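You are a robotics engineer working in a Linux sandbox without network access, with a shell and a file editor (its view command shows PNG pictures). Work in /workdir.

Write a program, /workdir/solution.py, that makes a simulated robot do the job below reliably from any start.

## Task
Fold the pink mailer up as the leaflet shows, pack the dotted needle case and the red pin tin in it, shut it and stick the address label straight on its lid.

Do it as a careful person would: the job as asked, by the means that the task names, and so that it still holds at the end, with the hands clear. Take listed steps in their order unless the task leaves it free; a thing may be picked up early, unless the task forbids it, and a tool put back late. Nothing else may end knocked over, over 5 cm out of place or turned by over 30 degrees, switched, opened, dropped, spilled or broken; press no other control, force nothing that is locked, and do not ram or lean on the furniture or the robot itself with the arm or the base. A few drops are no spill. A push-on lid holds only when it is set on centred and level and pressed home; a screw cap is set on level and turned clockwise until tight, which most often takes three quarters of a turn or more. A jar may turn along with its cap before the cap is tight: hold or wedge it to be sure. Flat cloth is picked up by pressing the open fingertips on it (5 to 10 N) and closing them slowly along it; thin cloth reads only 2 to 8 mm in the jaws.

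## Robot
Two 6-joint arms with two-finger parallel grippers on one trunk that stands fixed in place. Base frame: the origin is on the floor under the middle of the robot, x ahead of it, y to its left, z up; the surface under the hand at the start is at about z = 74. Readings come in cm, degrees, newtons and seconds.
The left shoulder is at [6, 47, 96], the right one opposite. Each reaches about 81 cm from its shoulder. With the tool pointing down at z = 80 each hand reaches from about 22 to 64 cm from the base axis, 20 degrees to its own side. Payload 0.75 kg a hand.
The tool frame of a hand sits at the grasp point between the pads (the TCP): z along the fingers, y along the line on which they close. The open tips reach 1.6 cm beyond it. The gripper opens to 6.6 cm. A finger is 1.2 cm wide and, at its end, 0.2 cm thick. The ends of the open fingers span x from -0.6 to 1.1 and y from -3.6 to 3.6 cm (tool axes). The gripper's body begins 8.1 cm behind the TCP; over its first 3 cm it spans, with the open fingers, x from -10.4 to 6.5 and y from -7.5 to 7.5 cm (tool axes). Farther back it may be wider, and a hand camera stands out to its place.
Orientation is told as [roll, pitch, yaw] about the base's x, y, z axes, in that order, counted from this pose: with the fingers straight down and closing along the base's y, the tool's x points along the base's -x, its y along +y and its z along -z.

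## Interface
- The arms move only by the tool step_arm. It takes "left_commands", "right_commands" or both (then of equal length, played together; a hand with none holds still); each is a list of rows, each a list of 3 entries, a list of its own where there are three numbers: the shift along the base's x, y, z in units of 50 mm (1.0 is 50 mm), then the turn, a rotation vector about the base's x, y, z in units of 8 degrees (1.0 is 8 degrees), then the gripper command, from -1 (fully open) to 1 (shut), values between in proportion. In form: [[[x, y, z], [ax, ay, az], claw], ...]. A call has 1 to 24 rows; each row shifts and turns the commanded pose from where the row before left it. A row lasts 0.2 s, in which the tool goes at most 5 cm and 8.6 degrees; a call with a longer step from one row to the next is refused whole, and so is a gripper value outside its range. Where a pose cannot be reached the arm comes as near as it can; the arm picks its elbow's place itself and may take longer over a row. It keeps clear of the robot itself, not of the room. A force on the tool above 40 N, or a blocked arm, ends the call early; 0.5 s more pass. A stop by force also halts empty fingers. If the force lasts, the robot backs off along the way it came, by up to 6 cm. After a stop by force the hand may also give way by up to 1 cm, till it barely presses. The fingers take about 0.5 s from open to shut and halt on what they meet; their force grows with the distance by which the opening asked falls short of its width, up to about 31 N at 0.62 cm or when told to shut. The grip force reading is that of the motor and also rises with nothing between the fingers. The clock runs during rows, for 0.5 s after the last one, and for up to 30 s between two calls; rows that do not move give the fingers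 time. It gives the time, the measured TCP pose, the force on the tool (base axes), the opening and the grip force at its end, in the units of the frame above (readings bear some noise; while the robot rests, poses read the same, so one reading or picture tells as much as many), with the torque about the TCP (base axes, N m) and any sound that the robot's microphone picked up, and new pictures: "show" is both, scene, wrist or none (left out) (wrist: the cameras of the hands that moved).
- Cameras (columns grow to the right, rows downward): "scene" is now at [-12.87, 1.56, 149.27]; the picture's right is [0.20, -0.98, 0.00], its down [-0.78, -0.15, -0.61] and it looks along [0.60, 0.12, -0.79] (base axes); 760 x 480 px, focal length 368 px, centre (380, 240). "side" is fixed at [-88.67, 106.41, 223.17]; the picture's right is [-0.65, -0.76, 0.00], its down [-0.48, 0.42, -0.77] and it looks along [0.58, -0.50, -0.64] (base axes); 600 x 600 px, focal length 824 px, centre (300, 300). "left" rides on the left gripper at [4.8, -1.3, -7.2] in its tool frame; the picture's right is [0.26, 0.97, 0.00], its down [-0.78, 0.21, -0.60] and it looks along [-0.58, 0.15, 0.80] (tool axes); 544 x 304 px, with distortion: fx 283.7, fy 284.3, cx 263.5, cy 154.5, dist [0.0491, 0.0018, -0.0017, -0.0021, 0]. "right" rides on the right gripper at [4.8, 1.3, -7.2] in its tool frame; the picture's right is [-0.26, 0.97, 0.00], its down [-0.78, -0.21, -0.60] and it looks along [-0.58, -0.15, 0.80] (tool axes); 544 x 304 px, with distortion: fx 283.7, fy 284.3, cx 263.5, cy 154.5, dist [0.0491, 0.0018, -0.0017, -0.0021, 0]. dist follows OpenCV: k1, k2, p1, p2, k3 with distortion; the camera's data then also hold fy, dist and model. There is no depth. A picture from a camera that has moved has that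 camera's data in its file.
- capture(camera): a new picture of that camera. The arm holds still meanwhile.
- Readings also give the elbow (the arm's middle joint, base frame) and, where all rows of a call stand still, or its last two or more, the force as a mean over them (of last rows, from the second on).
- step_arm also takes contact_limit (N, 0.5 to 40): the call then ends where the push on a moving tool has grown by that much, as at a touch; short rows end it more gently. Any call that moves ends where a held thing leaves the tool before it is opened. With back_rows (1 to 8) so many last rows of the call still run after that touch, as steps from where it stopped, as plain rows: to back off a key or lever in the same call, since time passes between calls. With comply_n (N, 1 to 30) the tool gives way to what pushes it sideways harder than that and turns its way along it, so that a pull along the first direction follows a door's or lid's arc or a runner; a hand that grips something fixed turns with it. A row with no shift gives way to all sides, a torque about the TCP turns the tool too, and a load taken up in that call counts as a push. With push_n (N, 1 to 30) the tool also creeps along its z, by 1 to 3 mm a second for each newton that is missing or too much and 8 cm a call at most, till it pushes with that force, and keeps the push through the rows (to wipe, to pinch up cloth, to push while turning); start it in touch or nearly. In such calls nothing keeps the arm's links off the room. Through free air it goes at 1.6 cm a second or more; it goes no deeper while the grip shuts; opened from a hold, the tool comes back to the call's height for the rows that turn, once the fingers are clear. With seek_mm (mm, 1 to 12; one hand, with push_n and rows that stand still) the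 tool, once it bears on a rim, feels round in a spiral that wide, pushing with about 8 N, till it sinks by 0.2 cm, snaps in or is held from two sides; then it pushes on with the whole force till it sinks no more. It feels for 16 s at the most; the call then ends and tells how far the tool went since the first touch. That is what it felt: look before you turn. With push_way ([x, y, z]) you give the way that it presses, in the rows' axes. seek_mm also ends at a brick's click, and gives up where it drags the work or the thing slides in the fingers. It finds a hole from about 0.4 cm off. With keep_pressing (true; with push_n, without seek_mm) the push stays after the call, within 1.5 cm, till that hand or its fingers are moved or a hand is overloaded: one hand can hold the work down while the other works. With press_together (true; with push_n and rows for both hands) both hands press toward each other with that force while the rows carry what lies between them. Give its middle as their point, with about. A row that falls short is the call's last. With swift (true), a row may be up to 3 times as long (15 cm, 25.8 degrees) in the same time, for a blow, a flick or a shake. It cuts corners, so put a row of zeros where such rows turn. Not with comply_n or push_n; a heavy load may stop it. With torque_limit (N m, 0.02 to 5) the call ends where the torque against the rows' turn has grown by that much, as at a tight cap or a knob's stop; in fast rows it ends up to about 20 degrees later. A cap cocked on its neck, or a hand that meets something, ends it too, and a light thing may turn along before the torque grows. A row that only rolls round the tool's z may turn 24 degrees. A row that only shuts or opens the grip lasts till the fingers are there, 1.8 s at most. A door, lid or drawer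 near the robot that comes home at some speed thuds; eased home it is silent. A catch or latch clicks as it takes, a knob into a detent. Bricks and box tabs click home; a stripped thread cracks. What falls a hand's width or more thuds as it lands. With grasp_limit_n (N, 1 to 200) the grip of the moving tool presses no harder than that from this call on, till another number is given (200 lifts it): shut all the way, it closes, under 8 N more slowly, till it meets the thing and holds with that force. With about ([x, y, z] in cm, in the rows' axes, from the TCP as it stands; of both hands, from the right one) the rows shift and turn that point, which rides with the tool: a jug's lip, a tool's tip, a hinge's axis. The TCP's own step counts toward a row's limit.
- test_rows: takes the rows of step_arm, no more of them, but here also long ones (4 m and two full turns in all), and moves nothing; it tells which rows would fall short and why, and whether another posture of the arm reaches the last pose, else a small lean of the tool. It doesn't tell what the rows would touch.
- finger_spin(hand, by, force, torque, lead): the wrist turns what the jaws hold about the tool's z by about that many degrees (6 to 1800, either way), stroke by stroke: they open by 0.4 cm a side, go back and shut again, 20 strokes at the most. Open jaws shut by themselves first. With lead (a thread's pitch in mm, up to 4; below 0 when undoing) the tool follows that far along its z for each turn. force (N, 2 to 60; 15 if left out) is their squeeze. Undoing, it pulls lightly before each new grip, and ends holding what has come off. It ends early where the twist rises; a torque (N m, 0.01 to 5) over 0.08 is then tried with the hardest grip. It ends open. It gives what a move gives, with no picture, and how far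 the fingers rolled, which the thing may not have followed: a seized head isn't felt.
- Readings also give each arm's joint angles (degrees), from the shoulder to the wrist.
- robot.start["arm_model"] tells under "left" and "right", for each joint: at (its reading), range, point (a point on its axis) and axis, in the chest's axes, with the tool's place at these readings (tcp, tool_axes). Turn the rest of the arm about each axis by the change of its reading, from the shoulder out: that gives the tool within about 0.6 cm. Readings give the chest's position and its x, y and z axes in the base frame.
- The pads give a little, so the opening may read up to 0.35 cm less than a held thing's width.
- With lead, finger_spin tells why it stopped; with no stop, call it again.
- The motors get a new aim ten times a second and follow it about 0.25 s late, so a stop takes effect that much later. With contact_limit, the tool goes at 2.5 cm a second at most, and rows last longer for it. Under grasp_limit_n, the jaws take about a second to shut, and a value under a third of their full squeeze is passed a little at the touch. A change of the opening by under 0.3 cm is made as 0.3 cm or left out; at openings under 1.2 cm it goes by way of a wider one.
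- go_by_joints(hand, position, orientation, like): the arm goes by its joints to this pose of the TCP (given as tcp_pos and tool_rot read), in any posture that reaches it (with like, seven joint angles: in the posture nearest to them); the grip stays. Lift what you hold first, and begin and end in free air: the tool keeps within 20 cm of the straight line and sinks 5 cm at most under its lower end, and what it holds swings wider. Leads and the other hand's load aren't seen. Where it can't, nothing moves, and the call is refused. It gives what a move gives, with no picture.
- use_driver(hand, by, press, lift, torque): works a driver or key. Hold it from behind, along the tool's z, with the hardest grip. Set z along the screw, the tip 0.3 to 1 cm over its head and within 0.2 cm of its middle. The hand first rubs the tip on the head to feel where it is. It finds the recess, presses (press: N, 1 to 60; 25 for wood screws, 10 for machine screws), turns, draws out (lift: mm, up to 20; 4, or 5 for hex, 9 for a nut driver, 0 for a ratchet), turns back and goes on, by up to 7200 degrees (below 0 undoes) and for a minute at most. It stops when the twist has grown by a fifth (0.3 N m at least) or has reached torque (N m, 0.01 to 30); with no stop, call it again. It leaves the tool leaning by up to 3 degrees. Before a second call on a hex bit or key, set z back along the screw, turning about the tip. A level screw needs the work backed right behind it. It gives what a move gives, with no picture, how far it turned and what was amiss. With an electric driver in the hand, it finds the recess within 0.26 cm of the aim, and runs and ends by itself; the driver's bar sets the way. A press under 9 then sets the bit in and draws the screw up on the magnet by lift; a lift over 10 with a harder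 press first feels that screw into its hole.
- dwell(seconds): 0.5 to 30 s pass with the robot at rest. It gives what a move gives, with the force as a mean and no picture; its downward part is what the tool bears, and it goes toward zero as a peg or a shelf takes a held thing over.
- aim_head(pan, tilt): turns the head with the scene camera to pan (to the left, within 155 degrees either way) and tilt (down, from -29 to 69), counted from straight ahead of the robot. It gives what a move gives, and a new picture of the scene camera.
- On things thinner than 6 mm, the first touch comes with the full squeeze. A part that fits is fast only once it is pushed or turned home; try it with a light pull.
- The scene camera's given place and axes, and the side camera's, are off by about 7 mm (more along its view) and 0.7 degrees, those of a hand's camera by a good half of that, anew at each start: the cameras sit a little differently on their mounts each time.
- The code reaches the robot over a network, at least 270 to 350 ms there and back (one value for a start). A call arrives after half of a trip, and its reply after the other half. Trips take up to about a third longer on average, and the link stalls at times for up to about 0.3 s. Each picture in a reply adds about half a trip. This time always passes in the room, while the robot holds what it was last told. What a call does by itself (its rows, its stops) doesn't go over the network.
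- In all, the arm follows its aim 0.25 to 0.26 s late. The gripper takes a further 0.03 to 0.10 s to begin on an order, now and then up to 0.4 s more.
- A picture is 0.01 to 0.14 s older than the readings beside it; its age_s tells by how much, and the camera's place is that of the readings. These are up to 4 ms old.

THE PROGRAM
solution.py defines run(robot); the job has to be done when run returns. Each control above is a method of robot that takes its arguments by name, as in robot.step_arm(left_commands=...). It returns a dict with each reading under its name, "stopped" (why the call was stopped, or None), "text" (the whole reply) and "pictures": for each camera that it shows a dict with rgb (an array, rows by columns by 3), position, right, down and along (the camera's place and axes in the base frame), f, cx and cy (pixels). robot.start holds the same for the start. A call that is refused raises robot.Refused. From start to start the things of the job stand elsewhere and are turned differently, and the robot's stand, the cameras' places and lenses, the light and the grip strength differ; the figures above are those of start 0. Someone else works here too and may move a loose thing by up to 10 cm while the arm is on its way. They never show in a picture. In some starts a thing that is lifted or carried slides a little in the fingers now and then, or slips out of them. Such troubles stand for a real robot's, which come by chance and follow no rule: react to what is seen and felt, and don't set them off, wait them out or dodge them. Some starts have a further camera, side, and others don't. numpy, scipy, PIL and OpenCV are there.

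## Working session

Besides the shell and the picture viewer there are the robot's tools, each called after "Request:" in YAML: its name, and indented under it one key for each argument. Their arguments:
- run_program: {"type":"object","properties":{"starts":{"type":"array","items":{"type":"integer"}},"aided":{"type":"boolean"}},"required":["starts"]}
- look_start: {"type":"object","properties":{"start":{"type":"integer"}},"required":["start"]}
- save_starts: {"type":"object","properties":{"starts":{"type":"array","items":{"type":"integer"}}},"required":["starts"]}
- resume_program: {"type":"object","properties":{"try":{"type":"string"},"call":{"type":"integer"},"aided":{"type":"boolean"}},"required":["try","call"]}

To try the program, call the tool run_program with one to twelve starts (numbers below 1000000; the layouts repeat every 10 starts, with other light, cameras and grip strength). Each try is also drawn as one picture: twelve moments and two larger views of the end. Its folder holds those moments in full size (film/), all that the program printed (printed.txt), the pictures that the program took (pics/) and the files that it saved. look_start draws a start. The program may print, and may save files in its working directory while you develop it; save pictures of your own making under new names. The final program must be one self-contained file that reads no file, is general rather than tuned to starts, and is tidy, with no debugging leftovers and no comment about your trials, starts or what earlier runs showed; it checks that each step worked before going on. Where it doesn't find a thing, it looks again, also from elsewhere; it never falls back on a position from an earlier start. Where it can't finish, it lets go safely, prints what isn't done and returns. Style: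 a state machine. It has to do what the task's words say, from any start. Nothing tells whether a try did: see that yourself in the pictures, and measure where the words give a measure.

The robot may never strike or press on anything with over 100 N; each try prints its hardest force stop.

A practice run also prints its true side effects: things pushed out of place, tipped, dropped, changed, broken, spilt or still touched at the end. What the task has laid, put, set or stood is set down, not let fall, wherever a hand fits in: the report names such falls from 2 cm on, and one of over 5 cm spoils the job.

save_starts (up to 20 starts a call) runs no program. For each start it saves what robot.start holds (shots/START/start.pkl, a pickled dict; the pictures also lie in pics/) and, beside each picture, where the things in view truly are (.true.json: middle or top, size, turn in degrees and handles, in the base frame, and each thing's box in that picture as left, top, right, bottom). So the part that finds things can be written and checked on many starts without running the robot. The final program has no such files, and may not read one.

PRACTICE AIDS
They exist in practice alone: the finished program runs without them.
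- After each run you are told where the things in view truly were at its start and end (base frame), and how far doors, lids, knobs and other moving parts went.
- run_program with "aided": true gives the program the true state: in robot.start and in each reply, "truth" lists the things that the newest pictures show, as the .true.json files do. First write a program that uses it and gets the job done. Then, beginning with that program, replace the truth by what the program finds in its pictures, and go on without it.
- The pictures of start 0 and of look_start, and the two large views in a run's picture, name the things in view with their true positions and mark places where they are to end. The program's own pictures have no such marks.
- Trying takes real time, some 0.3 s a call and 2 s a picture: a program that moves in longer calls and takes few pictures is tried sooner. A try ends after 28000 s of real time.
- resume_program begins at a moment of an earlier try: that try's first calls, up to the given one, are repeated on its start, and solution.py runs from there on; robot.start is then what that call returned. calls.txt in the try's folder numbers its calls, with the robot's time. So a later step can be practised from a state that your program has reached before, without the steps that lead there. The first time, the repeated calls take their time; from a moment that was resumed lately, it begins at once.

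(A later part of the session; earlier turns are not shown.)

```bash
cd /workdir; cat dev/geo.py dev/arm.py
```

```text
import re

import cv2
import numpy as np
from scipy import ndimage
from scipy.optimize import least_squares

HANDS = ("left", "right")
X, Y, Z = np.eye(3)
DOWN = np.diag([-1.0, 1.0, -1.0])       # tool axes at roll = pitch = yaw = 0
TIP = np.array([0.3, 0.0, 1.6])         # middle of the fingertips in the tool frame, cm
GAPE = 6.6                              # widest opening of the jaws, cm
OPEN, SHUT = -1.0, 1.0


# ---------------------------------------------------------------- geometry

def vec(*parts):
    return np.array(parts, float)


def unit(v):
    return np.asarray(v, float) / np.linalg.norm(v)


def turn(rotvec):
    """Rotation matrix of a rotation vector in degrees."""
    return cv2.Rodrigues(np.radians(np.asarray(rotvec, float)))[0]


def rotvec(R):
    """Rotation vector, in degrees, of a rotation matrix."""
    w = vec(R[2, 1] - R[1, 2], R[0, 2] - R[2, 0], R[1, 0] - R[0, 1]) / 2
    s, c = np.linalg.norm(w), (np.trace(R) - 1) / 2
    if s < 1e-6:
        return np.degrees(w if c > 0 else cv2.Rodrigues(R)[0].ravel())
    return np.degrees(w / s * np.arctan2(s, c))


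def from_rpy(rpy):
    return turn(Z * rpy[2]) @ turn(Y * rpy[1]) @ turn(X * rpy[0]) @ DOWN


def to_rpy(R):
    M = R @ DOWN.T
    return np.degrees([np.arctan2(M[2, 1], M[2, 2]), -np.arcsin(M[2, 0]), np.arctan2(M[1, 0], M[0, 0])])


def aim(z, x):
    """Tool axes with the fingers along z and the hand camera on the side of x."""
    z = unit(z)
    x = unit(x - z * (x @ z))
    return np.column_stack([x, np.cross(z, x), z])


def orthonormal(M):
    U, _, Vt = np.linalg.svd(np.asarray(M, float))
    return U @ Vt


def wrap(angle):
    return (angle + 180) % 360 - 180


def sin(angle):
    return np.sin(np.radians(angle))


def cos(angle):
    return np.cos(np.radians(angle))


def jaws(width):
    """Gripper command for an opening in cm."""
    return float(np.clip(1 - 2 * width / GAPE, -1, 1))


# -------------------------------------------------------------------- arms

JOINTS = [0, 1, 3, 4, 5, 6]                             # the joints that move
PLAY = vec(0.14, 0.78, 0.43, 0.2, 0.2, 0.16)            # lag by friction, degrees
STIFFNESS = vec(1.2, 4.6, 4.0, 0.8, 1.5, 0.2)           # N m per degree


class Stopped(Exception):
    """The robot broke off a move."""


class Arm:
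    """One arm: its kinematics, its last reading and what it has been told.

    Poses are those of the point between the fingertips. The joints truly
    stand at their readings plus `offset`, which the hand camera measures.
    """

    def __init__(self, name, start):
        model, chest = start["arm_model"][name], vec(*start["chest position"])
        self.name = name
        self.side = 1 if name == "left" else -1
        self.zero = np.array(model["at"])[JOINTS]
        self.limits = np.array(model["range"])[JOINTS]
        self.points = np.array(model["point"])[JOINTS] + chest
        self.axes = np.array([unit(a) for a in np.array(model["axis"])[JOINTS]])
        self.home_R = orthonormal(np.array(model["tool_axes"]).T)
        self.home_tip = model["tcp"] + chest + self.home_R @ TIP
        self.offset = np.zeros(6)
        self.read(start)
        self.grip = jaws(self.width)
        self.goal, self.told, self.lead = self.q.copy(), self.q.copy(), np.zeros(6)
        self.push, self.trust = np.zeros(3), 0.0

    def forward(self, q):
        """Fingertip place, tool axes and Jacobian (per degree) at these angles."""
        R, t, points, axes = np.eye(3), np.zeros(3), [], []
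        for point, axis, angle in zip(self.points, self.axes, q - self.zero):
            points.append(R @ point + t)
            axes.append(R @ axis)
            Q = turn(axis * angle)
            t, R = t + R @ (point - Q @ point), R @ Q
        tip, axes = R @ self.home_tip + t, np.array(axes)
        return tip, R @ self.home_R, np.vstack([np.radians(np.cross(axes, tip - points).T), axes.T])

    def inverse(self, tip, R, q):
        """Angles near q for a pose, and by how much they miss it."""
        for _ in range(40):
            at, axes, J = self.forward(q)
            miss = np.r_[tip - at, rotvec(R @ axes.T)]
            if np.abs(miss).max() < 3e-3:
                break
            step = np.linalg.solve(J.T @ J + 1e-4 * np.eye(6), J.T @ miss)
            q = np.clip(q + step * min(1, 15 / np.abs(step).max()), *self.limits.T)
        return q, np.abs(miss).max()

    def read(self, reply):
        R = from_rpy(reply[self.name + "_tool_rot"])
        tip = reply[self.name + "_tcp_pos"] + R @ TIP
        self.q = self.inverse(tip, R, np.array(reply[self.name + "_joint angles"])[JOINTS])[0]
        self.force = vec(*reply[self.name + "_force"])
        self.width = reply[self.name + "_gripper_width"]

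    def pose(self, q=None):
        return self.forward((self.q if q is None else q) + self.offset)[:2]

    @property
    def tip(self):
        return self.pose()[0]

    @property
    def aimed(self):
        return self.pose(self.goal)

    def solve(self, tip, R, near):
        q, miss = self.inverse(tip, R, near + self.offset)
        return q - self.offset, miss

    def posture(self, tip, R):
        """Angles for a pose with the elbow up and the wrist least twisted, and their miss."""
        waist = self.side * np.degrees(np.arctan2(self.points[0][1] - tip[1], tip[0] - self.points[0][0]))
        found = [self.solve(tip, R, vec(waist, 35, 80, 0, 70, roll)) for roll in (-110, 0, 110)]
        return min(found, key=lambda option: option[1] + 1e-4 * np.abs(option[0][3:]).sum())

    def swing_to(self, tip, R):
        """Waypoints on a straight line to a pose, the wrist turning the way that its joints allow."""
        start, q = self.aimed[0], self.posture(tip, R)[0]
        parts = int(np.ceil(np.abs(q - self.goal).max() / 30 + 1e-6))
        return [Way(start + (tip - start) * k / parts, self.pose(self.goal + (q - self.goal) * k / parts)[1])
                for k in range(1, parts + 1)]

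    def tcp(self, q):
        tip, R, _ = self.forward(q)
        return tip - R @ TIP, R

    def bracing(self, q, push):
        """Joint offsets with which the tool exerts this force."""
        return np.degrees(self.forward(q)[2][:3].T @ push) / 100 / STIFFNESS

    def stiffness(self):
        """The force, per cm, with which the joints resist a shift of the fingertips."""
        J = self.forward(self.q)[2][:3]
        return np.linalg.inv(np.degrees(J / STIFFNESS) @ J.T / 100)


class Way:
    """A waypoint; what is left out stays. `push`, a force to exert there, ends when the hand moves on."""

    def __init__(self, tip=None, R=None, grip=None, push=None, rows=1):
        self.tip, self.R, self.grip, self.push, self.rows = tip, R, grip, push, rows


class Body:
    """Plays waypoints on both arms, leading each joint by its friction lag."""

    def __init__(self, robot):
        self.robot = robot
        self.left, self.right = self.arms = [Arm(name, robot.start) for name in HANDS]
        self.reply, self.clicks = robot.start, 0

    def other(self, arm):
        return self.right if arm is self.left else self.left

    def note(self, reply):
        self.reply = reply
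        self.clicks += bool(re.search(r"heard:.*click", reply["text"]))
        for arm in self.arms:
            arm.read(reply)
        return reply

    @staticmethod
    def spread(paths, step, swing):
        """Cuts lists of waypoints into rows that run together."""
        rows = {arm: [] for arm in paths}
        last = {arm: (*arm.aimed, arm.grip, arm.push) for arm in paths}
        longest = max(len(ways) for ways in paths.values())
        for ways in zip(*(ways + [Way()] * (longest - len(ways)) for ways in paths.values())):
            legs, count = {}, 1
            for arm, way in zip(paths, ways):
                tip, R, grip, push = last[arm]
                last[arm] = (tip if way.tip is None else way.tip, R if way.R is None else way.R,
                             grip if way.grip is None else way.grip,
                             push * (way.tip is None) if way.push is None else way.push)
                push = push * (way.tip is None or way.push is not None)
                legs[arm] = tip, last[arm][0] - tip, R, rotvec(last[arm][1] @ R.T), push
                count = max(count, way.rows, np.linalg.norm(legs[arm][1]) / step, np.linalg.norm(legs[arm][3]) / swing)
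            count = int(np.ceil(count - 0.01))
            for arm, (tip, shift, R, twist, push) in legs.items():
                rows[arm] += [(tip + shift * k, turn(twist * k) @ R, last[arm][2], push + (last[arm][3] - push) * k)
                              for k in np.arange(1, count + 1) / count]
        return rows

    def move(self, paths, step=3.0, swing=6.0, free=True, leading=20, holding=False, show=None, **options):
        """Runs {arm: [Way, ...]}; False where a hand fell short or met what it was feeling for.

        Unless a hand is `holding` something, the move goes on when card slides off the fingers.
        """
        plans = {}
        for arm, rows in self.spread(paths, step, swing).items():
            goal, lead, plans[arm] = arm.goal, arm.lead, []
            braced = goal + arm.bracing(goal, arm.push)
            for tip, R, grip, push in rows:
                goal, before = arm.solve(tip, R, goal)[0], braced
                braced = goal + arm.bracing(goal, push)
                lead = np.clip(lead + leading * (braced - before), -PLAY, PLAY)
                plans[arm].append((braced + lead, grip, goal, lead, push))
        slips = 0
        while any(plans.values()):
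            plans, done = self.limit_steps(plans), 24
            pictures = {"show": show} if show and all(len(plan) <= 24 for plan in plans.values()) else {}
            if not self.send({arm: plan[:24] for arm, plan in plans.items()}, {**options, **pictures}):
                stop = self.reply["stopped"] or ""
                if "held thing" in stop and not holding and slips < 6:
                    done, slips = int(re.search(r"row (\d+)|$", stop).group(1) or 1) - 1, slips + 1
                elif stop and ("contact_limit" not in options or "held thing" in stop):
                    raise Stopped(stop)
                else:
                    return False
            plans = {arm: plan[done:] for arm, plan in plans.items()}
        for arm in paths if free else ():
            if not arm.push.any():
                arm.told = arm.told + (1 - arm.trust) * (arm.q - arm.goal)
                arm.trust = 0.6
        return True

    @staticmethod
    def limit_steps(plans):
        """Splits rows that the leads have made longer than a row may be."""
        split = {arm: [] for arm in plans}
        for entries in zip(*plans.values()):
            before = {arm: split[arm][-1][0] if split[arm] else arm.told for arm in plans}
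            parts = 1
            for arm, entry in zip(plans, entries):
                (p0, R0), (p1, R1) = arm.tcp(before[arm]), arm.tcp(entry[0])
                parts = max(parts, np.linalg.norm(p1 - p0) / 4.7, np.linalg.norm(rotvec(R1 @ R0.T)) / 8.2)
            parts = int(np.ceil(parts))
            for arm, (told, *rest) in zip(plans, entries):
                split[arm] += [(before[arm] + (told - before[arm]) * k / parts, *rest) for k in range(1, parts + 1)]
        return split

    def send(self, plans, options):
        commands, poses = {}, {}
        for arm, plan in plans.items():
            poses[arm] = [arm.tcp(q) for q in [arm.told] + [entry[0] for entry in plan]]
            commands[arm.name + "_commands"] = [
                [((p1 - p0) / 5).tolist(), (rotvec(R1 @ R0.T) / 8).tolist(), float(entry[1])]
                for (p0, R0), (p1, R1), entry in zip(poses[arm], poses[arm][1:], plan)]
        reply = self.note(self.robot.step_arm(**commands, **options))
        short = reply["stopped"] or "out of reach" in reply["text"]
        row = re.search(r"in row (\d+).*row's line", reply["stopped"] or "")
        for arm, plan in plans.items():
            k = min(int(row.group(1)), len(plan)) if row else len(plan)
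            arm.told, arm.grip, arm.goal, arm.lead, arm.push = plan[k - 1]
            if row:
                (p0, _), (p1, R) = poses[arm][k - 1:k + 1]
                way = (p1 - p0) / max(np.linalg.norm(p1 - p0), 1e-6)
                p1 = p1 + way * ((arm.tcp(arm.q)[0] - p1) @ way)
                arm.told = arm.inverse(p1 + R @ TIP, R, arm.q)[0]
            elif short:
                arm.told = arm.q.copy()
            if short:
                arm.goal, arm.lead, arm.push = arm.q.copy(), np.clip(arm.told - arm.q, -PLAY, PLAY), np.zeros(3)
            if short or "push_n" in options:
                arm.trust = 0.0
        for arm in self.arms if short else ():
            if arm not in plans:
                arm.goal, arm.told, arm.lead, arm.push = arm.q.copy(), arm.q.copy(), np.zeros(6), np.zeros(3)
        return not short

    def grip(self, arm, grip, limit=None):
        """Works the jaws alone and waits for them."""
        options = {} if limit is None else {"grasp_limit_n": limit}
        arm.grip = grip
        self.note(self.robot.step_arm(**{arm.name + "_commands": [[[0, 0, 0], [0, 0, 0], grip]]}, **options))

    def go(self, arm, *ways, **options):
        return self.move({arm: list(ways)}, **options)

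    def insist(self, arm, *ways):
        """Runs a way out of contact, taking it up again from its second point if the robot breaks it off."""
        try:
            self.go(arm, *ways)
        except Stopped:
            self.go(arm, *ways[1:])

    def touch(self, arm, shift, limit=4.0):
        """Moves slowly until the hand meets something; True if it did."""
        return not self.go(arm, Way(arm.aimed[0] + shift), step=0.3, free=False, leading=0, contact_limit=limit)
```

```bash
cd /workdir; cat dev/room.py dev/model.py dev/base.py
```

```text
# --------------------------------------------------------------- clearance

def hull(tip, R, width=GAPE):
    """Points on a hand that stands at this pose."""
    points = [(x, side * (width / 2 + 0.2 * back), back) for side in (-1, 1) for back in range(0, 10, 2)
              for x in (-0.6 - 0.35 * back, 0.6 + 0.15 * back)]
    points += [(x, y, back) for x in (-3, 2.3) for y in np.linspace(-7.5, 7.5, 9) for back in (9.7, 12)]
    points += [(x, y, back) for y in (-2.3, 0, 2.3) for x, back in (
        (4, 8.3), (6.2, 8.3), (6.2, 10.3), (-6, 13), (-8.7, 11.5), (-10.6, 12.3), (-9.7, 14.5), (-6, 15.5))]
    points += [(x, y, back) for x in (-3, 3) for y in (-3, 3) for back in range(14, 27, 3)]
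    return tip + (np.array(points) * (1, 1, -1)) @ R.T


def gap(points, others):
    return float(np.sqrt(((points[:, None] - others) ** 2).sum(-1).min()))


def ease(arm, tip, R):
    """Degrees by which a pose keeps the joints off their ends and the wrist off straight."""
    q, miss = arm.posture(tip, R)
    return float(min(np.abs(q[:, None] - arm.limits).min(), abs(q[4])) - 20 * miss)


def clearance(points, blocks):
    """Least distance of these points from boxes given as (low corner, high corner)."""
    return min(float(np.linalg.norm(np.maximum(np.maximum(low - points, points - high), 0), axis=1).min())
               for low, high in blocks)

# ------------------------------------------------------------------ mailer
# Card coordinates, cm: u along the base's long side, v towards the lid.

SKIN = 0.14                             # half the card's thickness
HALF_U, HALF_V = 8.3, 5.15              # the base, from its middle to the creases
WALL, EAR_U, EAR, LID, TUCK = 5.46, 7.95, 4.72, 9.88, 4.82
RIM_U, INNER_U, FLAP_U, WING_U, WING = 13.85, 14.52, 19.69, 7.25, 4.49


def blank_panels():
    """name: (parent, a point of the crease, the way out from it, outline)."""
    def whole(half):
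        return half + [(-u, v) for u, v in half[::-1]]

    def strip(u0, v0, u1, v1):
        return [(u0, -v0), (u1, -v1), (u1, v1), (u0, v0)]

    panels = {
        "base": (None, (0, 0), (0, 1), whole([(8.3, -5.15), (8.3, 5.15)])),
        "front": ("base", (0, -5.15), (0, -1), whole([(7.95, -5.15), (7.95, -10.6), (1.15, -10.6), (0.6, -9.65)])),
        "back": ("base", (0, 5.15), (0, 1), whole([(7.95, 5.15), (7.95, 10.62)])),
        "lid": ("back", (0, 10.62), (0, 1), whole([(7.25, 10.62), (7.25, 20.5)])),
        "tuck": ("lid", (0, 20.5), (0, 1), whole([(6.72, 20.5), (6.7, 23.58), (6.03, 24.75), (4.9, 25.32)])),
    }
    ear = [(7.95, 5.42), (12.67, 5.42), (12.68, 8.8), (10.17, 10.27), (7.95, 10.4)]
    wing = [(7.25, 10.75), (9.03, 11.47), (10.52, 13.04), (11.73, 15.0), (11.74, 18.27), (7.25, 19.85)]
    for s in (1, -1):
        for kind, parent, u, outline in (
                ("outer", "base", HALF_U, strip(HALF_U, 5.3, RIM_U, 5.3)),
                ("rim", ("outer", s), RIM_U, strip(RIM_U, 4.9, INNER_U, 4.87)),
                ("inner", ("rim", s), INNER_U, strip(INNER_U, 4.87, FLAP_U, 4.58)),
                ("front ear", "front", EAR_U, [(u, -v) for u, v in ear]),
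                ("back ear", "back", EAR_U, ear),
                ("wing", "lid", WING_U, wing)):
            panels[kind, s] = (parent, (s * u, 0), (s, 0), [(s * a, b) for a, b in outline])
    return panels


PANELS = blank_panels()
NAMES = list(PANELS)
CREASES = NAMES[1:]


def inside_outline(outline, point):
    return cv2.pointPolygonTest(np.float32(outline), (float(point[0]), float(point[1])), False) > 0


def edge_samples():
    """Points along all panel edges: panel, place, outward normal, and if it is a cut."""
    rows = []
    for k, name in enumerate(NAMES):
        outline = np.array(PANELS[name][3], float)
        kin = [p[3] for other, p in PANELS.items() if name == p[0] or other == PANELS[name][0]]
        for a, b in zip(outline, np.roll(outline, -1, axis=0)):
            length = np.linalg.norm(b - a)
            normal = vec(b[1] - a[1], a[0] - b[0]) / length
            normal *= -1 if inside_outline(outline, (a + b) / 2 + 0.05 * normal) else 1
            for along in np.linspace(0.3, length - 0.3, int(length / 0.45)) if length > 1 else ():
                point = a + (b - a) * along / length
                rows.append((k, *point, 0, *normal, 0, not any(inside_outline(o, point + 0.05 * normal) for o in kin)))
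    rows = np.array(rows, float)
    return rows[:, 0].astype(int), rows[:, 1:4], rows[:, 4:7], rows[:, 7] > 0


def panel_chart():
    """Which panel lies at each point of the flat blank, 20 cells to the cm."""
    chart = np.full((760, 840), -1, np.int16)
    for k, name in enumerate(NAMES):
        cv2.fillPoly(chart, [np.round((np.array(PANELS[name][3]) + (21, 12)) * 20).astype(np.int32)], k)
    return chart


EDGE_PANEL, EDGE_POINT, EDGE_NORMAL, EDGE_CUT = edge_samples()
CHART = panel_chart()
RIMS = {name: np.concatenate([np.linspace((*a, 0), (*b, 0), 5) for a, b in zip(outline, outline[1:] + outline[:1])])
        for name, (_, _, _, outline) in PANELS.items()}


class Mailer:
    """The mailer in one shape: place and yaw of its base, and its crease angles."""

    def __init__(self, place, yaw, angles):
        self.place, self.yaw, self.angle = np.array(place, float), float(yaw), dict(zip(CREASES, angles))
        self.R = turn(Z * yaw)
        self.u, self.v = self.R[:, 0], self.R[:, 1]
        self.frames, self.hinges, self.chains = {"base": (self.R, self.place)}, {}, {"base": []}
        for name in CREASES:
            parent, point, out, _ = PANELS[name]
            (R, t), point, axis = self.frames[parent], vec(*point, 0), np.cross(vec(*out, 0), Z)
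            Q = turn(axis * self.angle[name])
            self.frames[name] = R @ Q, t + R @ (point - Q @ point)
            self.hinges[name] = R @ point + t, R @ axis
            self.chains[name] = self.chains[parent] + [name]

    def bent(self, angles):
        return Mailer(self.place, self.yaw, [angles.get(name, self.angle[name]) for name in CREASES])

    def at(self, u, v, z=0.0, panel="base"):
        """Where a point given in card coordinates is."""
        R, t = self.frames[panel]
        return R @ vec(u, v, z) + t

    def way(self, u, v, z):
        """A direction given in the base's axes."""
        return self.R @ vec(u, v, z)

    def local(self, point):
        return (point - self.place) @ self.R

    def edges(self):
        """Edge samples in the room: place, outward normal, normal of the face."""
        R = np.array([self.frames[name][0] for name in NAMES])[EDGE_PANEL]
        t = np.array([self.frames[name][1] for name in NAMES])[EDGE_PANEL]
        return np.einsum("nij,nj->ni", R, EDGE_POINT) + t, np.einsum("nij,nj->ni", R, EDGE_NORMAL), R[:, :, 2]

    def cast(self, origin, rays):
        """How far along each ray the first panel lies (inf for none), and which it is."""
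        depth, panel = np.full(rays.shape[:-1], np.inf), np.full(rays.shape[:-1], -1)
        for k, name in enumerate(NAMES):
            R, t = self.frames[name]
            start, way = (origin - t) @ R, rays @ R
            far = (np.copysign(SKIN, start[2]) - start[2]) / np.where(np.abs(way[..., 2]) < 1e-6, 1e-6, way[..., 2])
            column = np.clip((start[0] + far * way[..., 0] + 21) * 20 + 0.5, 0, 839).astype(int)
            row = np.clip((start[1] + far * way[..., 1] + 12) * 20 + 0.5, 0, 759).astype(int)
            hit = (CHART[row, column] == k) & (far > 0) & (far < depth)
            depth[hit], panel[hit] = far[hit], k
        return depth, panel

# --------------------------------------------------------------------- job

class Failed(Exception):
    """A step did not work and cannot be mended."""


def leaning(up, x):
    """Tool axes for a hand that stands along `up` from its fingertips."""
    return aim(-np.asarray(up, float), x)


def gaze(arm, target, R, distance):
    """Where the fingertips go for the hand camera to have the target between them."""
    return target - distance * R @ vec(-0.45, 0.13 * arm.side, 0.88)


class Base(Body):
    def __init__(self, robot):
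        super().__init__(robot)
        self.belief = Belief(self.arms)
        self.blocks = [(vec(-30, -70, 70), vec(18, 70, 83.3))]

    @property
    def box(self):
        return self.belief.box

    def report(self, *words):
        pass

    def view(self, name):
        """The newest picture of a camera, taken now if the last move gave none."""
        picture = self.reply.get("pictures", {}).get(name)
        if picture is None:
            picture = self.robot.capture(camera=name)["pictures"][name]
        view = View(name, picture, {arm.name: arm for arm in self.arms}.get(name))
        view.correct(self.belief.state)
        return view

    def rest_pose(self, arm):
        return vec(33, 27 * arm.side, 97), leaning(Z, -X)

    def travel(self, poses, grip=None, **options):
        """Takes hands to {arm: (tip, R)} on straight lines and lets them settle."""
        paths = {arm: arm.swing_to(*pose) + [Way(rows=1)] for arm, pose in poses.items()}
        for ways in paths.values():
            ways[0].grip = grip
        return self.move(paths, step=4.5, swing=8, **options)

    def survey(self):
        self.travel({arm: self.rest_pose(arm) for arm in self.arms}, OPEN)
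        self.note(self.robot.aim_head(pan=0, tilt=52))
        print("head", self.belief.search(self.view("scene")), self.belief.state[POSE])

    def calibrate(self):
        place = self.box.place
        for lean, x, out in ((vec(0, 0.5, 1), -X, 4), (vec(-0.1, 0.1, 1), Y, 13), (vec(0.1, 0.2, 1), X, 11),
                             (vec(0.35, 0.6, 1), Y, 6), (vec(-0.3, -0.1, 1), -X, 12)):
            poses = {}
            for arm in self.arms:
                mirror = vec(1, arm.side, 1)
                R = leaning(lean * mirror, x * mirror)
                tip = gaze(arm, place + (2, out * arm.side, 0), R, 14)
                poses[arm] = vec(tip[0], arm.side * max(arm.side * tip[1], 12 + arm.side * place[1]), max(tip[2], 86)), R
            self.travel(poses, show="wrist")
            self.report("calibrate", [round(self.belief.observe([self.view(arm.name)], reach=60), 2) for arm in self.arms])
```

```bash
cd /workdir; cat dev/fold.py
```

```text
# ----------------------------------------------------------------- folding

def rest_angle(bend, held=False):
    """Where a crease comes to rest after it has been bent this far, and perhaps held there a while."""
    return (0.625 if held else 0.55) * max(bend - 8, 0)


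def across(R, way):
    """The line on which the jaws close, pointing the same way as `way`."""
    return R[:, 1] * np.sign(R[:, 1] @ way)


def outward(box, name):
    """The way in which a flap points while the mailer lies flat."""
    return box.way(*PANELS[name][2], 0)


def free_edge(box, name, aside):
    """A point on the outer face of a flap's free edge, and the way in which the flap points."""
    _, _, out, outline = PANELS[name]
    u, v = np.multiply(out, np.dot(outline, out).max()) + aside * np.abs(out[::-1])
    return box.at(u, v, -SKIN, name), box.frames[name][0] @ vec(*out, 0)


def stance(box, s, out, ahead, roll):
    """Tool axes for a hand that leans out to side s and towards the front; at roll 0 its camera is on the lid's side."""
    return leaning(box.way(s * np.tan(np.radians(out)), -np.tan(np.radians(ahead)), 1),
                   box.way(-s * sin(roll), cos(roll), 0))


def spring(box, name, rest, stiffness, radius):
    """The force with which a flap must be pushed at this distance from its crease."""
    angle = box.angle[name]
    return stiffness * max(angle - max(rest, rest_angle(angle)), 0) / radius * box.frames[name][0][:, 2]


def against(box, name, u, v, R):
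    """Where the shut fingers go to touch a panel's outer face, their tip before the point (u, v)."""
    axes = box.frames[name][0]
    fingers = np.array([(x, y * (0.2 + 0.25 * back), -back) for back in np.arange(0, 6, 0.25) for y in (-1, 1)
                        for x in np.linspace(-0.6 - 0.42 * back, 0.6 + 0.15 * back, 7)]) @ R.T @ axes
    reach = max(z for x, y, z in fingers if inside_outline(PANELS[name][3], (u + x, v + y)))
    return box.at(u, v, -SKIN - reach, name)


def under_edge(box, name, aside, R, width, out, bite=1.4):
    """Where the hand is when the pad of its outer finger bears a raised flap."""
    edge, way = free_edge(box, name, aside)
    pad = -R[:, 2]
    if way @ out < pad @ out:
        pad = way
    bite = min(bite, (edge[2] - box.place[2] - 0.25) / max(pad[2], 0.01)) if way @ out > 0 else bite
    return edge - bite * pad - across(R, out) * width / 2


class Folder(Base):
    def hand(self, s):
        """The arm on the side of the mailer where u has this sign."""
        return self.right if s > 0 else self.left

    def room(self, arm, tip, R, width=GAPE):
        """How freely a hand stands at a pose: 1 is enough."""
        return min(ease(arm, tip, R) / 5, 2 * clearance(hull(tip, R, width), self.blocks), 1.5)

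    def look_pose(self, s):
        return self.box.at(17 * s, -1.5, 10.5), stance(self.box, s, 5, 4, -90)

    def look(self, expected=(), shift=1.0, twist=4):
        """Draws both hands back and measures the mailer; `expected` is {crease: (angle, doubt)}."""
        self.belief.expect(dict(expected))
        for attempt in range(3):
            if attempt:
                self.survey()
            self.belief.loosen(shift, twist)
            self.travel({self.hand(s): self.look_pose(s) for s in (-1, 1)}, OPEN, show="wrist", grasp_limit_n=200)
            share = self.belief.observe([self.view(arm.name) for arm in self.arms], (0, -9, 9), 70)
            self.report("look", round(share, 2))
            if share > FITS:
                return
        raise Failed("the mailer cannot be made out")

    def glance(self, arm):
        """Checks in a hand's picture that the mailer is still about where it was taken to be."""
        before = self.box
        self.belief.loosen(0.7, 2)
        share = self.belief.observe([self.view(arm.name)])
        self.report("  glance", round(share, 2), self.box.place - before.place, round(self.box.yaw - before.yaw, 1))
        return share > FITS and np.linalg.norm(self.box.place - before.place) < 2.5 and abs(self.box.yaw - before.yaw) < 6

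    def approach(self, poses, grips, back=7):
        """Takes hands to {arm: (tip, R)}, the last stretch along their fingers."""
        paths = {arm: arm.swing_to(tip - back * R[:, 2], R) for arm, (tip, R) in poses.items()}
        longest = max(map(len, paths.values()))
        for arm, (tip, R) in poses.items():
            paths[arm][0].grip = grips[arm]
            paths[arm] += [Way()] * (longest - len(paths[arm])) + [Way(tip - 1.5 * R[:, 2], rows=3), Way(tip, rows=3)]
        return self.move(paths, step=4.5, swing=8, grasp_limit_n=200)

    def press(self, arm, force=21):
        """Presses down with the fingertips where they stand, until the arm reads this force."""
        for _ in range(5):
            missing = force - arm.force[2]
            if missing < 3 and arm.push[2]:
                break
            self.go(arm, Way(push=arm.push - np.clip(0.75 * missing, 2, 13) * Z, rows=2), free=False, leading=0)
        self.report("   press", arm.push, arm.force)

    def leave(self, *arms, back=8):
        """Draws hands back along their fingers."""
        return self.move({arm: [Way(push=np.zeros(3), rows=2), Way(arm.aimed[0] - back * arm.aimed[1][:, 2])]
                          for arm in arms})

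    def lift_plan(self, arm, name, aside):
        """The best upright stance and inward tilt for lifting a flat flap, after their score."""
        edge, out = free_edge(self.box, name, aside)[0], outward(self.box, name)
        along, options = np.cross(Z, out), []
        for slant in (0, 0.18, -0.18, 0.36, -0.36):
            for camera in (along, -along):
                R = leaning(Z + slant * along, camera)
                first = self.room(arm, edge - 2.4 * out, turn(7 * along) @ R)
                for tilt in (42, 34, 26):
                    tilted = turn(-tilt * along) @ R
                    free = min(first, self.room(arm, edge - 6.5 * out + 3 * across(tilted, out), tilted), 1)
                    options.append((4 * free + tilt / 42 - (3 if name == "front" else 0.6) * abs(slant)
                                    - 0.001 * np.linalg.norm(rotvec(R @ arm.aimed[1].T)), R, tilt))
                    if free >= min(first, 1):
                        break
        return max(options, key=lambda option: option[0])

    def lift_edge(self, arm, name, aside):
        """Clamps a flat flap between one fingertip at its edge and one pressed on the card, and tips it up."""
        _, upright, tilt = self.lift_plan(arm, name, aside)
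        edge, out = free_edge(self.box, name, aside)[0], outward(self.box, name)
        along = np.cross(Z, out)
        self.report("  lift", name, tilt, round(upright[:, 2] @ along, 2))

        def posed(finger, side, lean, width, **more):
            R = turn(lean * along) @ upright
            return Way(finger - side * across(R, out) * width / 2, R, **more)

        start = posed(edge + 0.6 * out + 5 * Z, 1, 5.5, GAPE)
        self.travel({arm: (start.tip, start.R)}, OPEN, show="wrist")
        if not self.glance(arm):
            return False
        edge = free_edge(self.box, name, aside)[0]
        start = posed(edge + 0.6 * out + 0.6 * Z, 1, 5.5, GAPE)
        self.go(arm, Way(start.tip + 1.5 * Z, rows=2), Way(start.tip, rows=3), grasp_limit_n=200)
        self.go(arm, Way(rows=5), Way(start.tip - 1.3 * out, rows=10), Way(rows=1), free=False,
                push_n=3, push_way=[0, 0, -1])
        tip, R = arm.pose()
        finger = edge - 0.7 * out + (tip + across(R, out) * GAPE / 2 - edge)[2] * Z
        self.belief.state[POSE[:2]] -= 0.9 * out[:2]
        arm.goal = arm.solve(posed(finger, 1, 5.5, GAPE).tip, start.R, arm.goal)[0]
        arm.told = arm.goal + arm.lead
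        steps = [(3.4, GAPE), (2.4, 6.28), (1.3, 5.96)] if name == "front" else [(3.9, GAPE), (2.9, 6.28), (1.9, 5.96), (0.9, 5.64)]
        self.go(arm, posed(finger, 1, *steps[0], push=-10 * Z - 3 * out, rows=4), free=False, leading=0)
        self.press(arm, 24)
        push = arm.push
        self.go(arm, *[posed(finger + 0.115 * max(2.4 - lean, 0) * Z - (GAPE - width) / 4 * out, 1, lean, width,
                             grip=jaws(width), push=push, rows=4) for lean, width in steps[1:]], free=False, leading=0)
        self.grip(arm, SHUT, 6)
        clamped, (tip, R) = arm.width, arm.aimed
        anchor = tip - across(R, out) * clamped / 2
        for leans in (np.linspace(steps[-1][0], -16, 7), np.linspace(-16, -tilt, 7)):
            self.go(arm, *[posed(anchor, -1, lean, clamped - 0.6 * sin(lean) ** 2, push=push, rows=2)
                           for lean in leans[1:]], free=False)
            self.report("   tilt", round(leans[-1]), round(clamped, 2), arm.width, arm.force)
            held = arm.width > clamped - 1.0
            if not held:
                break
        tip, R = arm.aimed
        self.insist(arm, Way(push=0.6 * push), Way(tip + 0.2 * across(R, out), grip=jaws(arm.width + 0.45), rows=2),
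                    Way(anchor + across(R, out) * GAPE / 2 + 0.3 * Z, grip=OPEN, rows=2),
                    Way(tip + out + 3.5 * Z, turn(0.4 * tilt * along) @ R))
        self.belief.expect({name: (rest_angle((1.35 if "ear" in name[0] else 1.0) * tilt) if held else 4, 6)})
        return held

    def take_plan(self, name, aside):
        """A stance in which the left hand can take a raised flap, and where the right one holds the mailer down."""
        box, arm, holder = self.box, self.left, self.right
        edge, out = free_edge(box, name, aside)[0], outward(box, name)
        poses = [(edge - 2.4 * out, leaning(Z + 0.2 * out + slant * box.v, camera))
                 for slant in (0, 0.15, -0.15, 0.3, -0.3) for camera in (-box.v, box.v)]
        tip, R = max(poses, key=lambda pose: min(self.room(arm, *pose), 1) - abs(pose[1][:, 2] @ box.v)
                     - 0.002 * abs(arm.posture(*pose)[0][5] - 50))
        body, options = np.vstack([hull(tip, R), hull(tip - 2 * out + 2 * Z, R, 1)]), []
        for u, v in ((5, aside), (7, aside), (7, aside / 2), (5, 0), (1, aside)):
            for lean in (-out, -Y, unit(-Y - out)):
                for camera in (out, box.v, -box.v):
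                    hold = box.at(u, v, SKIN), leaning(Z + 0.47 * lean, camera)
                    options.append((min(gap(body, hull(*hold, 0)), 3) + 2 * min(self.room(holder, *hold, 0), 1)
                                    - 0.05 * abs(v - aside) - 0.02 * u, hold))
        return R, max(options, key=lambda option: option[0])[1]

    def take_flap(self, name, aside):
        """Takes a raised flap between the left hand's jaws, turning it nearly upright."""
        box, arm, out = self.box, self.left, outward(self.box, name)
        R, hold = self.take_plan(name, aside)
        ways = []
        for k, width in zip(np.linspace(0, 1, 6), (4.5, 4.5, 3.5, 2.5, 1.7, 1.2)):
            angle = box.angle[name] + k * (76 - box.angle[name])
            bent = box.bent({name: angle} if "ear" in name[0] else {name: angle - 36 * k, ("rim", -1): 12 * k, ("outer", -1): 24 * k})
            ways.append(Way(under_edge(bent, name, aside, R, width, out, 2.2) - 0.15 * out, R, jaws(width), rows=3))
        self.approach({arm: (ways[0].tip + 1.1 * out, R), self.right: hold}, {arm: jaws(4.5), self.right: SHUT}, 5)
        self.press(self.right)
        self.go(arm, *ways, free=False)
        self.grip(arm, SHUT)
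        self.leave(self.right, back=12)
        self.report("  take", arm.width)
        return 0.1 < arm.width < 0.7

    def drag(self, arm, stops):
        """Slides the mailer, held by one hand, through these (place, yaw)."""
        box, (tip, R) = self.box, arm.aimed
        held, yaw, ways = box.local(tip), box.yaw, [Way(tip + 0.4 * Z, rows=2)]
        for place, yaw in stops:
            there = Mailer(place, yaw, list(box.angle.values()))
            ways.append(Way(there.at(*held) + 0.4 * Z, there.R @ box.R.T @ R))
        self.go(arm, *ways, Way(ways[-1].tip - 0.4 * Z, rows=3), step=1.2, swing=4)
        self.belief.state[POSE] = *stops[-1][0], yaw

    def bend_front(self, target):
        """Pushes the raised front wall over, so far that it springs back to upright."""
        box, arm, holder, ways = self.box, self.right, self.left, []
        rest = box.angle["front"]
        for angle in np.linspace(rest, target, 14):
            bent = box.bent({"front": angle})
            R = stance(box, 1, 8, np.interp(angle, (25, 110), (7, 25)), -90)
            width = np.interp(angle, (60, 130), (GAPE, 4.5))
            ways.append(Way(under_edge(bent, "front", 2.6, R, width, -box.v), R, jaws(width),
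                            spring(bent, "front", rest, 0.67, 4.6) * (0.7, 0.7, 1) + 1.5 * box.v * (angle < 70)
                            - 0.4 * max(angle - 142, 0) * Z, rows=2))
        hold = box.at(-4.5, 3.2, SKIN), stance(box, -1, 33, -8, 90)
        self.approach({arm: (ways[0].tip - 1.0 * box.v, ways[0].R), holder: hold}, {arm: ways[0].grip, holder: SHUT}, 6)
        self.press(holder, 25)
        for part in (ways[:8], ways[8:] + [Way(rows=24)]):
            self.go(arm, *part, free=False)
            self.report("   front", box.local(arm.tip) - box.local(arm.aimed[0]), arm.force)
        back = [way for way in ways[::-1] if way.tip @ box.v > under_edge(box.bent({"front": 84}), "front", 2.6, way.R, 6, -box.v) @ box.v]
        self.go(arm, *[Way(way.tip, way.R, way.grip) for way in back[1::2] + back[-1:]], Way(back[-1].tip - 0.5 * box.v + 5 * Z))
        self.leave(holder)

    @staticmethod
    def ear_pinch(box):
        """The pose in which the fingers lie along the left back ear, slanted towards the lid."""
        R = box.frames["back ear", -1][0]
        return box.at(-9.9, 8.0, 0, ("back ear", -1)), leaning(R @ vec(-cos(36), sin(36), 0), R[:, 1])

    def bend_back(self, target):
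        """Pinches the left back ear and rolls the back wall over the base, which the board holds flat."""
        box, arm, ear, ways = self.box, self.left, ("back ear", -1), []
        for angle in np.linspace(max(box.angle["back"], 14), target, 15):
            bent = box.bent({"back": angle, ear: np.interp(angle, (14, 90, 160), (42, 0, -30)),
                             "lid": min(0, 1.7 * (152 - angle))})
            ways.append(Way(*self.ear_pinch(bent), push=-np.interp(angle, (60, 150), (0, 9)) * Z, rows=2))
        self.approach({arm: (ways[0].tip, ways[0].R)}, {arm: jaws(3.2)}, 5)
        self.grip(arm, SHUT)
        self.report("  pinch", arm.width)
        if not 0.1 < arm.width < 0.7:
            self.leave(arm)
            return
        for part in (ways[1:8], ways[8:] + [Way(rows=24)]):
            self.go(arm, *part)
            self.report("   roll", arm.tip - arm.aimed[0], rotvec(arm.pose()[1] @ arm.aimed[1].T), arm.force, arm.width)
        self.go(arm, *ways[-2:6:-1])
        self.grip(arm, jaws(3.5))
        self.leave(arm, back=6)

    def hold_base(self, s):
        """Where the other hand holds the base down while side s is folded."""
        box = self.box
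        return box.at(-3.8 * s, 0.3, SKIN), stance(box, -s, 13, 11, 0)

    def ear_ways(self, ear, target):
        """A fingertip's path round an ear's hinge, from behind the ear to the target angle."""
        box, (kind, s), ways = self.box, ear, []
        t, rest, wall = (1 if kind == "back ear" else -1), box.angle[ear], PANELS[ear][0]
        stances = np.array(((40, -24, -100), (44, 0, -118), (44, 14, -162)) if t > 0 else
                           ((34, -10, -55), (42, -8, -80), (42, -9, -105)))
        for angle in np.linspace(rest - 14, target, 14):
            bent = box.bent({ear: angle, wall: box.angle[wall] + np.interp(angle, (80, 140), (0, 7))})
            R = stance(box, s, *[np.interp(angle, (0, 75, 150), column) for column in stances.T])
            radius = np.interp(angle, (30, 85, 135), (3.9, 3.2, 4.0))
            height = np.interp(angle, (10, 85, 150), (1.3, 1.8, 1.1))
            ways.append(Way(against(bent, ear, (EAR_U + radius) * s, (HALF_V + height) * t, R), R,
                            push=0.7 * spring(bent, ear, rest, 0.2, radius) * (1 - (angle > 90) * abs(box.v)), rows=2))
            ways[-1].angle = angle
        return ways

    def bend_ears(self, s, ears):
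        """Pushes ears of one side far into the box, so that they spring back to square."""
        arm, holder = self.hand(s), self.hand(-s)
        for k, ear in enumerate(ears):
            target = 152 if ear[0] == "back ear" else 147
            ways = self.ear_ways(ear, target)
            poses = {arm: (ways[0].tip, ways[0].R), **({} if k else {holder: self.hold_base(s)})}
            self.approach(poses, {arm: SHUT, holder: SHUT}, 8)
            if not k:
                self.press(holder)
            for part in (ways[1:10], ways[10:] + [Way(rows=16)]):
                self.go(arm, *part, free=False)
                self.report("   ear", self.box.local(arm.tip) - self.box.local(arm.aimed[0]), arm.force)
            back = [Way(way.tip, way.R) for way in ways[-2::-1] if way.angle > 70]
            self.go(arm, *back, Way(back[-1].tip - 7 * back[-1].R[:, 2]))
            self.belief.expect({ear: (rest_angle(target, True), 10)})
        self.leave(holder, back=9)

    def raise_side(self, s):
        """Pushes a side flap up from the board until it stands by itself."""
        box, arm, flap, out = self.box, self.hand(s), ("inner", s), s * self.box.u
        start, ways = box.angle[flap] + box.angle["rim", s], []
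        for k in np.linspace(0, 1, 10):
            outer = box.angle["outer", s] * (1 - k) + 84 * k ** 1.2
            bent = box.bent({("outer", s): outer, ("rim", s): box.angle["rim", s] * (1 - k) + 16 * k,
                             flap: box.angle[flap] * (1 - k) + 26 * k})
            R = stance(box, s, np.interp(k, (0.2, 0.9), (8, 26)), 4, 180)
            width = np.interp(k, (0.4, 1), (GAPE, 4.5))
            ways.append(Way(under_edge(bent, flap, 0, R, width, out, 1.6), R, jaws(width),
                            (1 + k) * bent.frames[flap][0][:, 2] - out * (1 - k), rows=2))
        holder = self.hand(-s)
        self.approach({arm: (ways[0].tip + 1.0 * out, ways[0].R), holder: self.hold_base(s)}, {arm: OPEN, holder: SHUT}, 8)
        self.press(holder)
        for part in (ways[:4], ways[4:]):
            self.go(arm, *part, free=False)
            self.report("   raise", box.local(arm.tip) - box.local(arm.aimed[0]), arm.force)
        self.go(arm, *[Way(way.tip, way.R, way.grip) for way in ways[-2:4:-1]], Way(ways[5].tip + 0.5 * out + 4.5 * Z))
        self.belief.expect({("outer", s): (42, 5), ("rim", s): (5, 5), flap: (17, 5)})

    def square_wall(self, wall, s):
        """Pinches an ear of a sagging wall and holds the wall upright by it until the crease has set."""
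        box, arm, ear, ways = self.box, self.hand(s), (wall + " ear", s), []
        t, lean = (1, 26) if wall == "back" else (-1, -12)
        for angle in np.linspace(box.angle[wall], 92, 3):
            bent = box.bent({wall: angle})
            R = bent.frames[ear][0]
            ways.append(Way(bent.at(s * (EAR_U + 3.1), t * (HALF_V + 2.9), 0, ear),
                            leaning(R @ vec(s * sin(lean), t * cos(lean), 0), -s * t * R[:, 0]), push=-1.5 * len(ways) * Z, rows=3))
        self.approach({arm: (ways[0].tip, ways[0].R)}, {arm: jaws(2.6)}, 5)
        self.grip(arm, SHUT)
        self.go(arm, *ways[1:], Way(rows=18), free=False)
        self.report("   wall held", arm.width, box.local(arm.tip) - box.local(arm.aimed[0]), arm.force)
        self.insist(arm, Way(push=np.zeros(3)), Way(grip=jaws(2.6), rows=4))
        self.leave(arm, back=6)
        self.belief.expect({wall: (85, 3)})

    def roll_ways(self, s):
        """The path on which one finger rolls a side flap over the ears while the other backs its wall."""
        box, flap, out, ways = self.box, ("inner", s), s * self.box.u, []
        creases, corner = (("outer", s), ("rim", s), flap), box.at(s * (HALF_U + SKIN), 0, 5.6)
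        first = np.array([box.angle[name] for name in creases])
        for *angles, reach, lean, slack, force in (
                (*(first - (14, 0, 0)), 3.3, 25, None, 0), (*first, 3.3, 25, None, 0.5), (60, 8, 24, 3.3, 25, None, 1.2),
                (76, 10, 30, 3.3, 25, None, 1.8), (90, 14, 36, 3.4, 25, None, 2.4), (91, 30, 42, 3.6, 25, 1.0, 3),
                (91, 47, 47, 3.8, 25, 0.4, 3), (91, 65, 47, 3.9, 20, 0.1, 2), (90, 80, 48, 4.1, 10, 0, 2),
                (90, 88, 54, 4.2, 0, 0, 1), (90, 90, 60, 4.3, -8, 0, 1)):
            bent = box.bent(dict(zip(creases, np.maximum(angles, first) if ways else angles)))
            R = stance(box, s, lean, np.interp(lean, (5, 25), (28, 6)), 180)
            finger = bent.at(s * (INNER_U + reach), 0, -SKIN - 0.15, flap)
            width = (np.interp(angles[0], (30, 80), (2, 5)) if slack is None else
                     min(max(((corner - finger) @ out + slack) / cos(lean), (corner - finger) @ across(R, out)), GAPE))
            push = force * bent.frames[flap][0][:, 2] if slack is None else -force * Z
            ways.append(Way(finger + across(R, out) * width / 2, R, jaws(width), push, rows=3))
        return ways

    def latch(self, arm, way, out):
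        """Squeezes a rolled side shut, its tab clear of the floor, and strokes it down; True once the tab has clicked."""
        clicks, width = self.clicks, GAPE * (1 - way.grip) / 2
        for _ in range(2):
            self.go(arm, way, *[Way(way.tip + across(way.R, out) * (width - narrower) / 2, way.R, jaws(narrower), -2 * Z, rows=3)
                                for narrower in np.linspace(width, 1.6, 4)[1:]], free=False, grasp_limit_n=22)
            self.grip(arm, SHUT, 22)
            self.report("   squeezed", arm.width)
            for limit, force in ((7, 13), (6, 17), (9, 21)):
                if self.clicks == clicks and arm.width < 1.3:
                    self.go(arm, Way(rows=3), Way(push=-force * Z, rows=5), Way(rows=3), free=False, grasp_limit_n=limit)
                    self.report("   pressed", limit, self.box.local(arm.tip), arm.width, arm.force)
            self.insist(arm, Way(push=np.zeros(3)), Way(grip=jaws(2.4), rows=3))
            if self.clicks > clicks:
                return True
        return False

    def roll_side(self, s):
        """Rolls a standing side flap over the ears and latches it."""
        arm, holder, out, ways = self.hand(s), self.hand(-s), s * self.box.u, self.roll_ways(s)
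        self.go(arm, Way(arm.aimed[0] + 1.5 * Z), Way(ways[0].tip + 5.5 * Z + 0.8 * out, ways[0].R, ways[0].grip), Way(rows=2),
                Way(ways[0].tip + 0.8 * out, rows=3))
        self.go(arm, *ways[1:8], free=False)
        self.report("   over", self.box.local(arm.tip) - self.box.local(arm.aimed[0]), arm.force, arm.width)
        self.leave(holder, back=9)
        self.travel({holder: self.look_pose(-s)}, OPEN)
        self.go(arm, *ways[8:], free=False)
        self.report("   over", self.box.local(arm.tip) - self.box.local(arm.aimed[0]), arm.force, arm.width)
        latched = self.latch(arm, ways[-1], out)
        if not latched:
            self.go(arm, *[Way(way.tip, way.R, way.grip, rows=2) for way in ways[:2:-1]], Way(ways[2].tip + 3 * Z))
        self.leave(arm, back=7)
        self.report("   left")
        return latched
```

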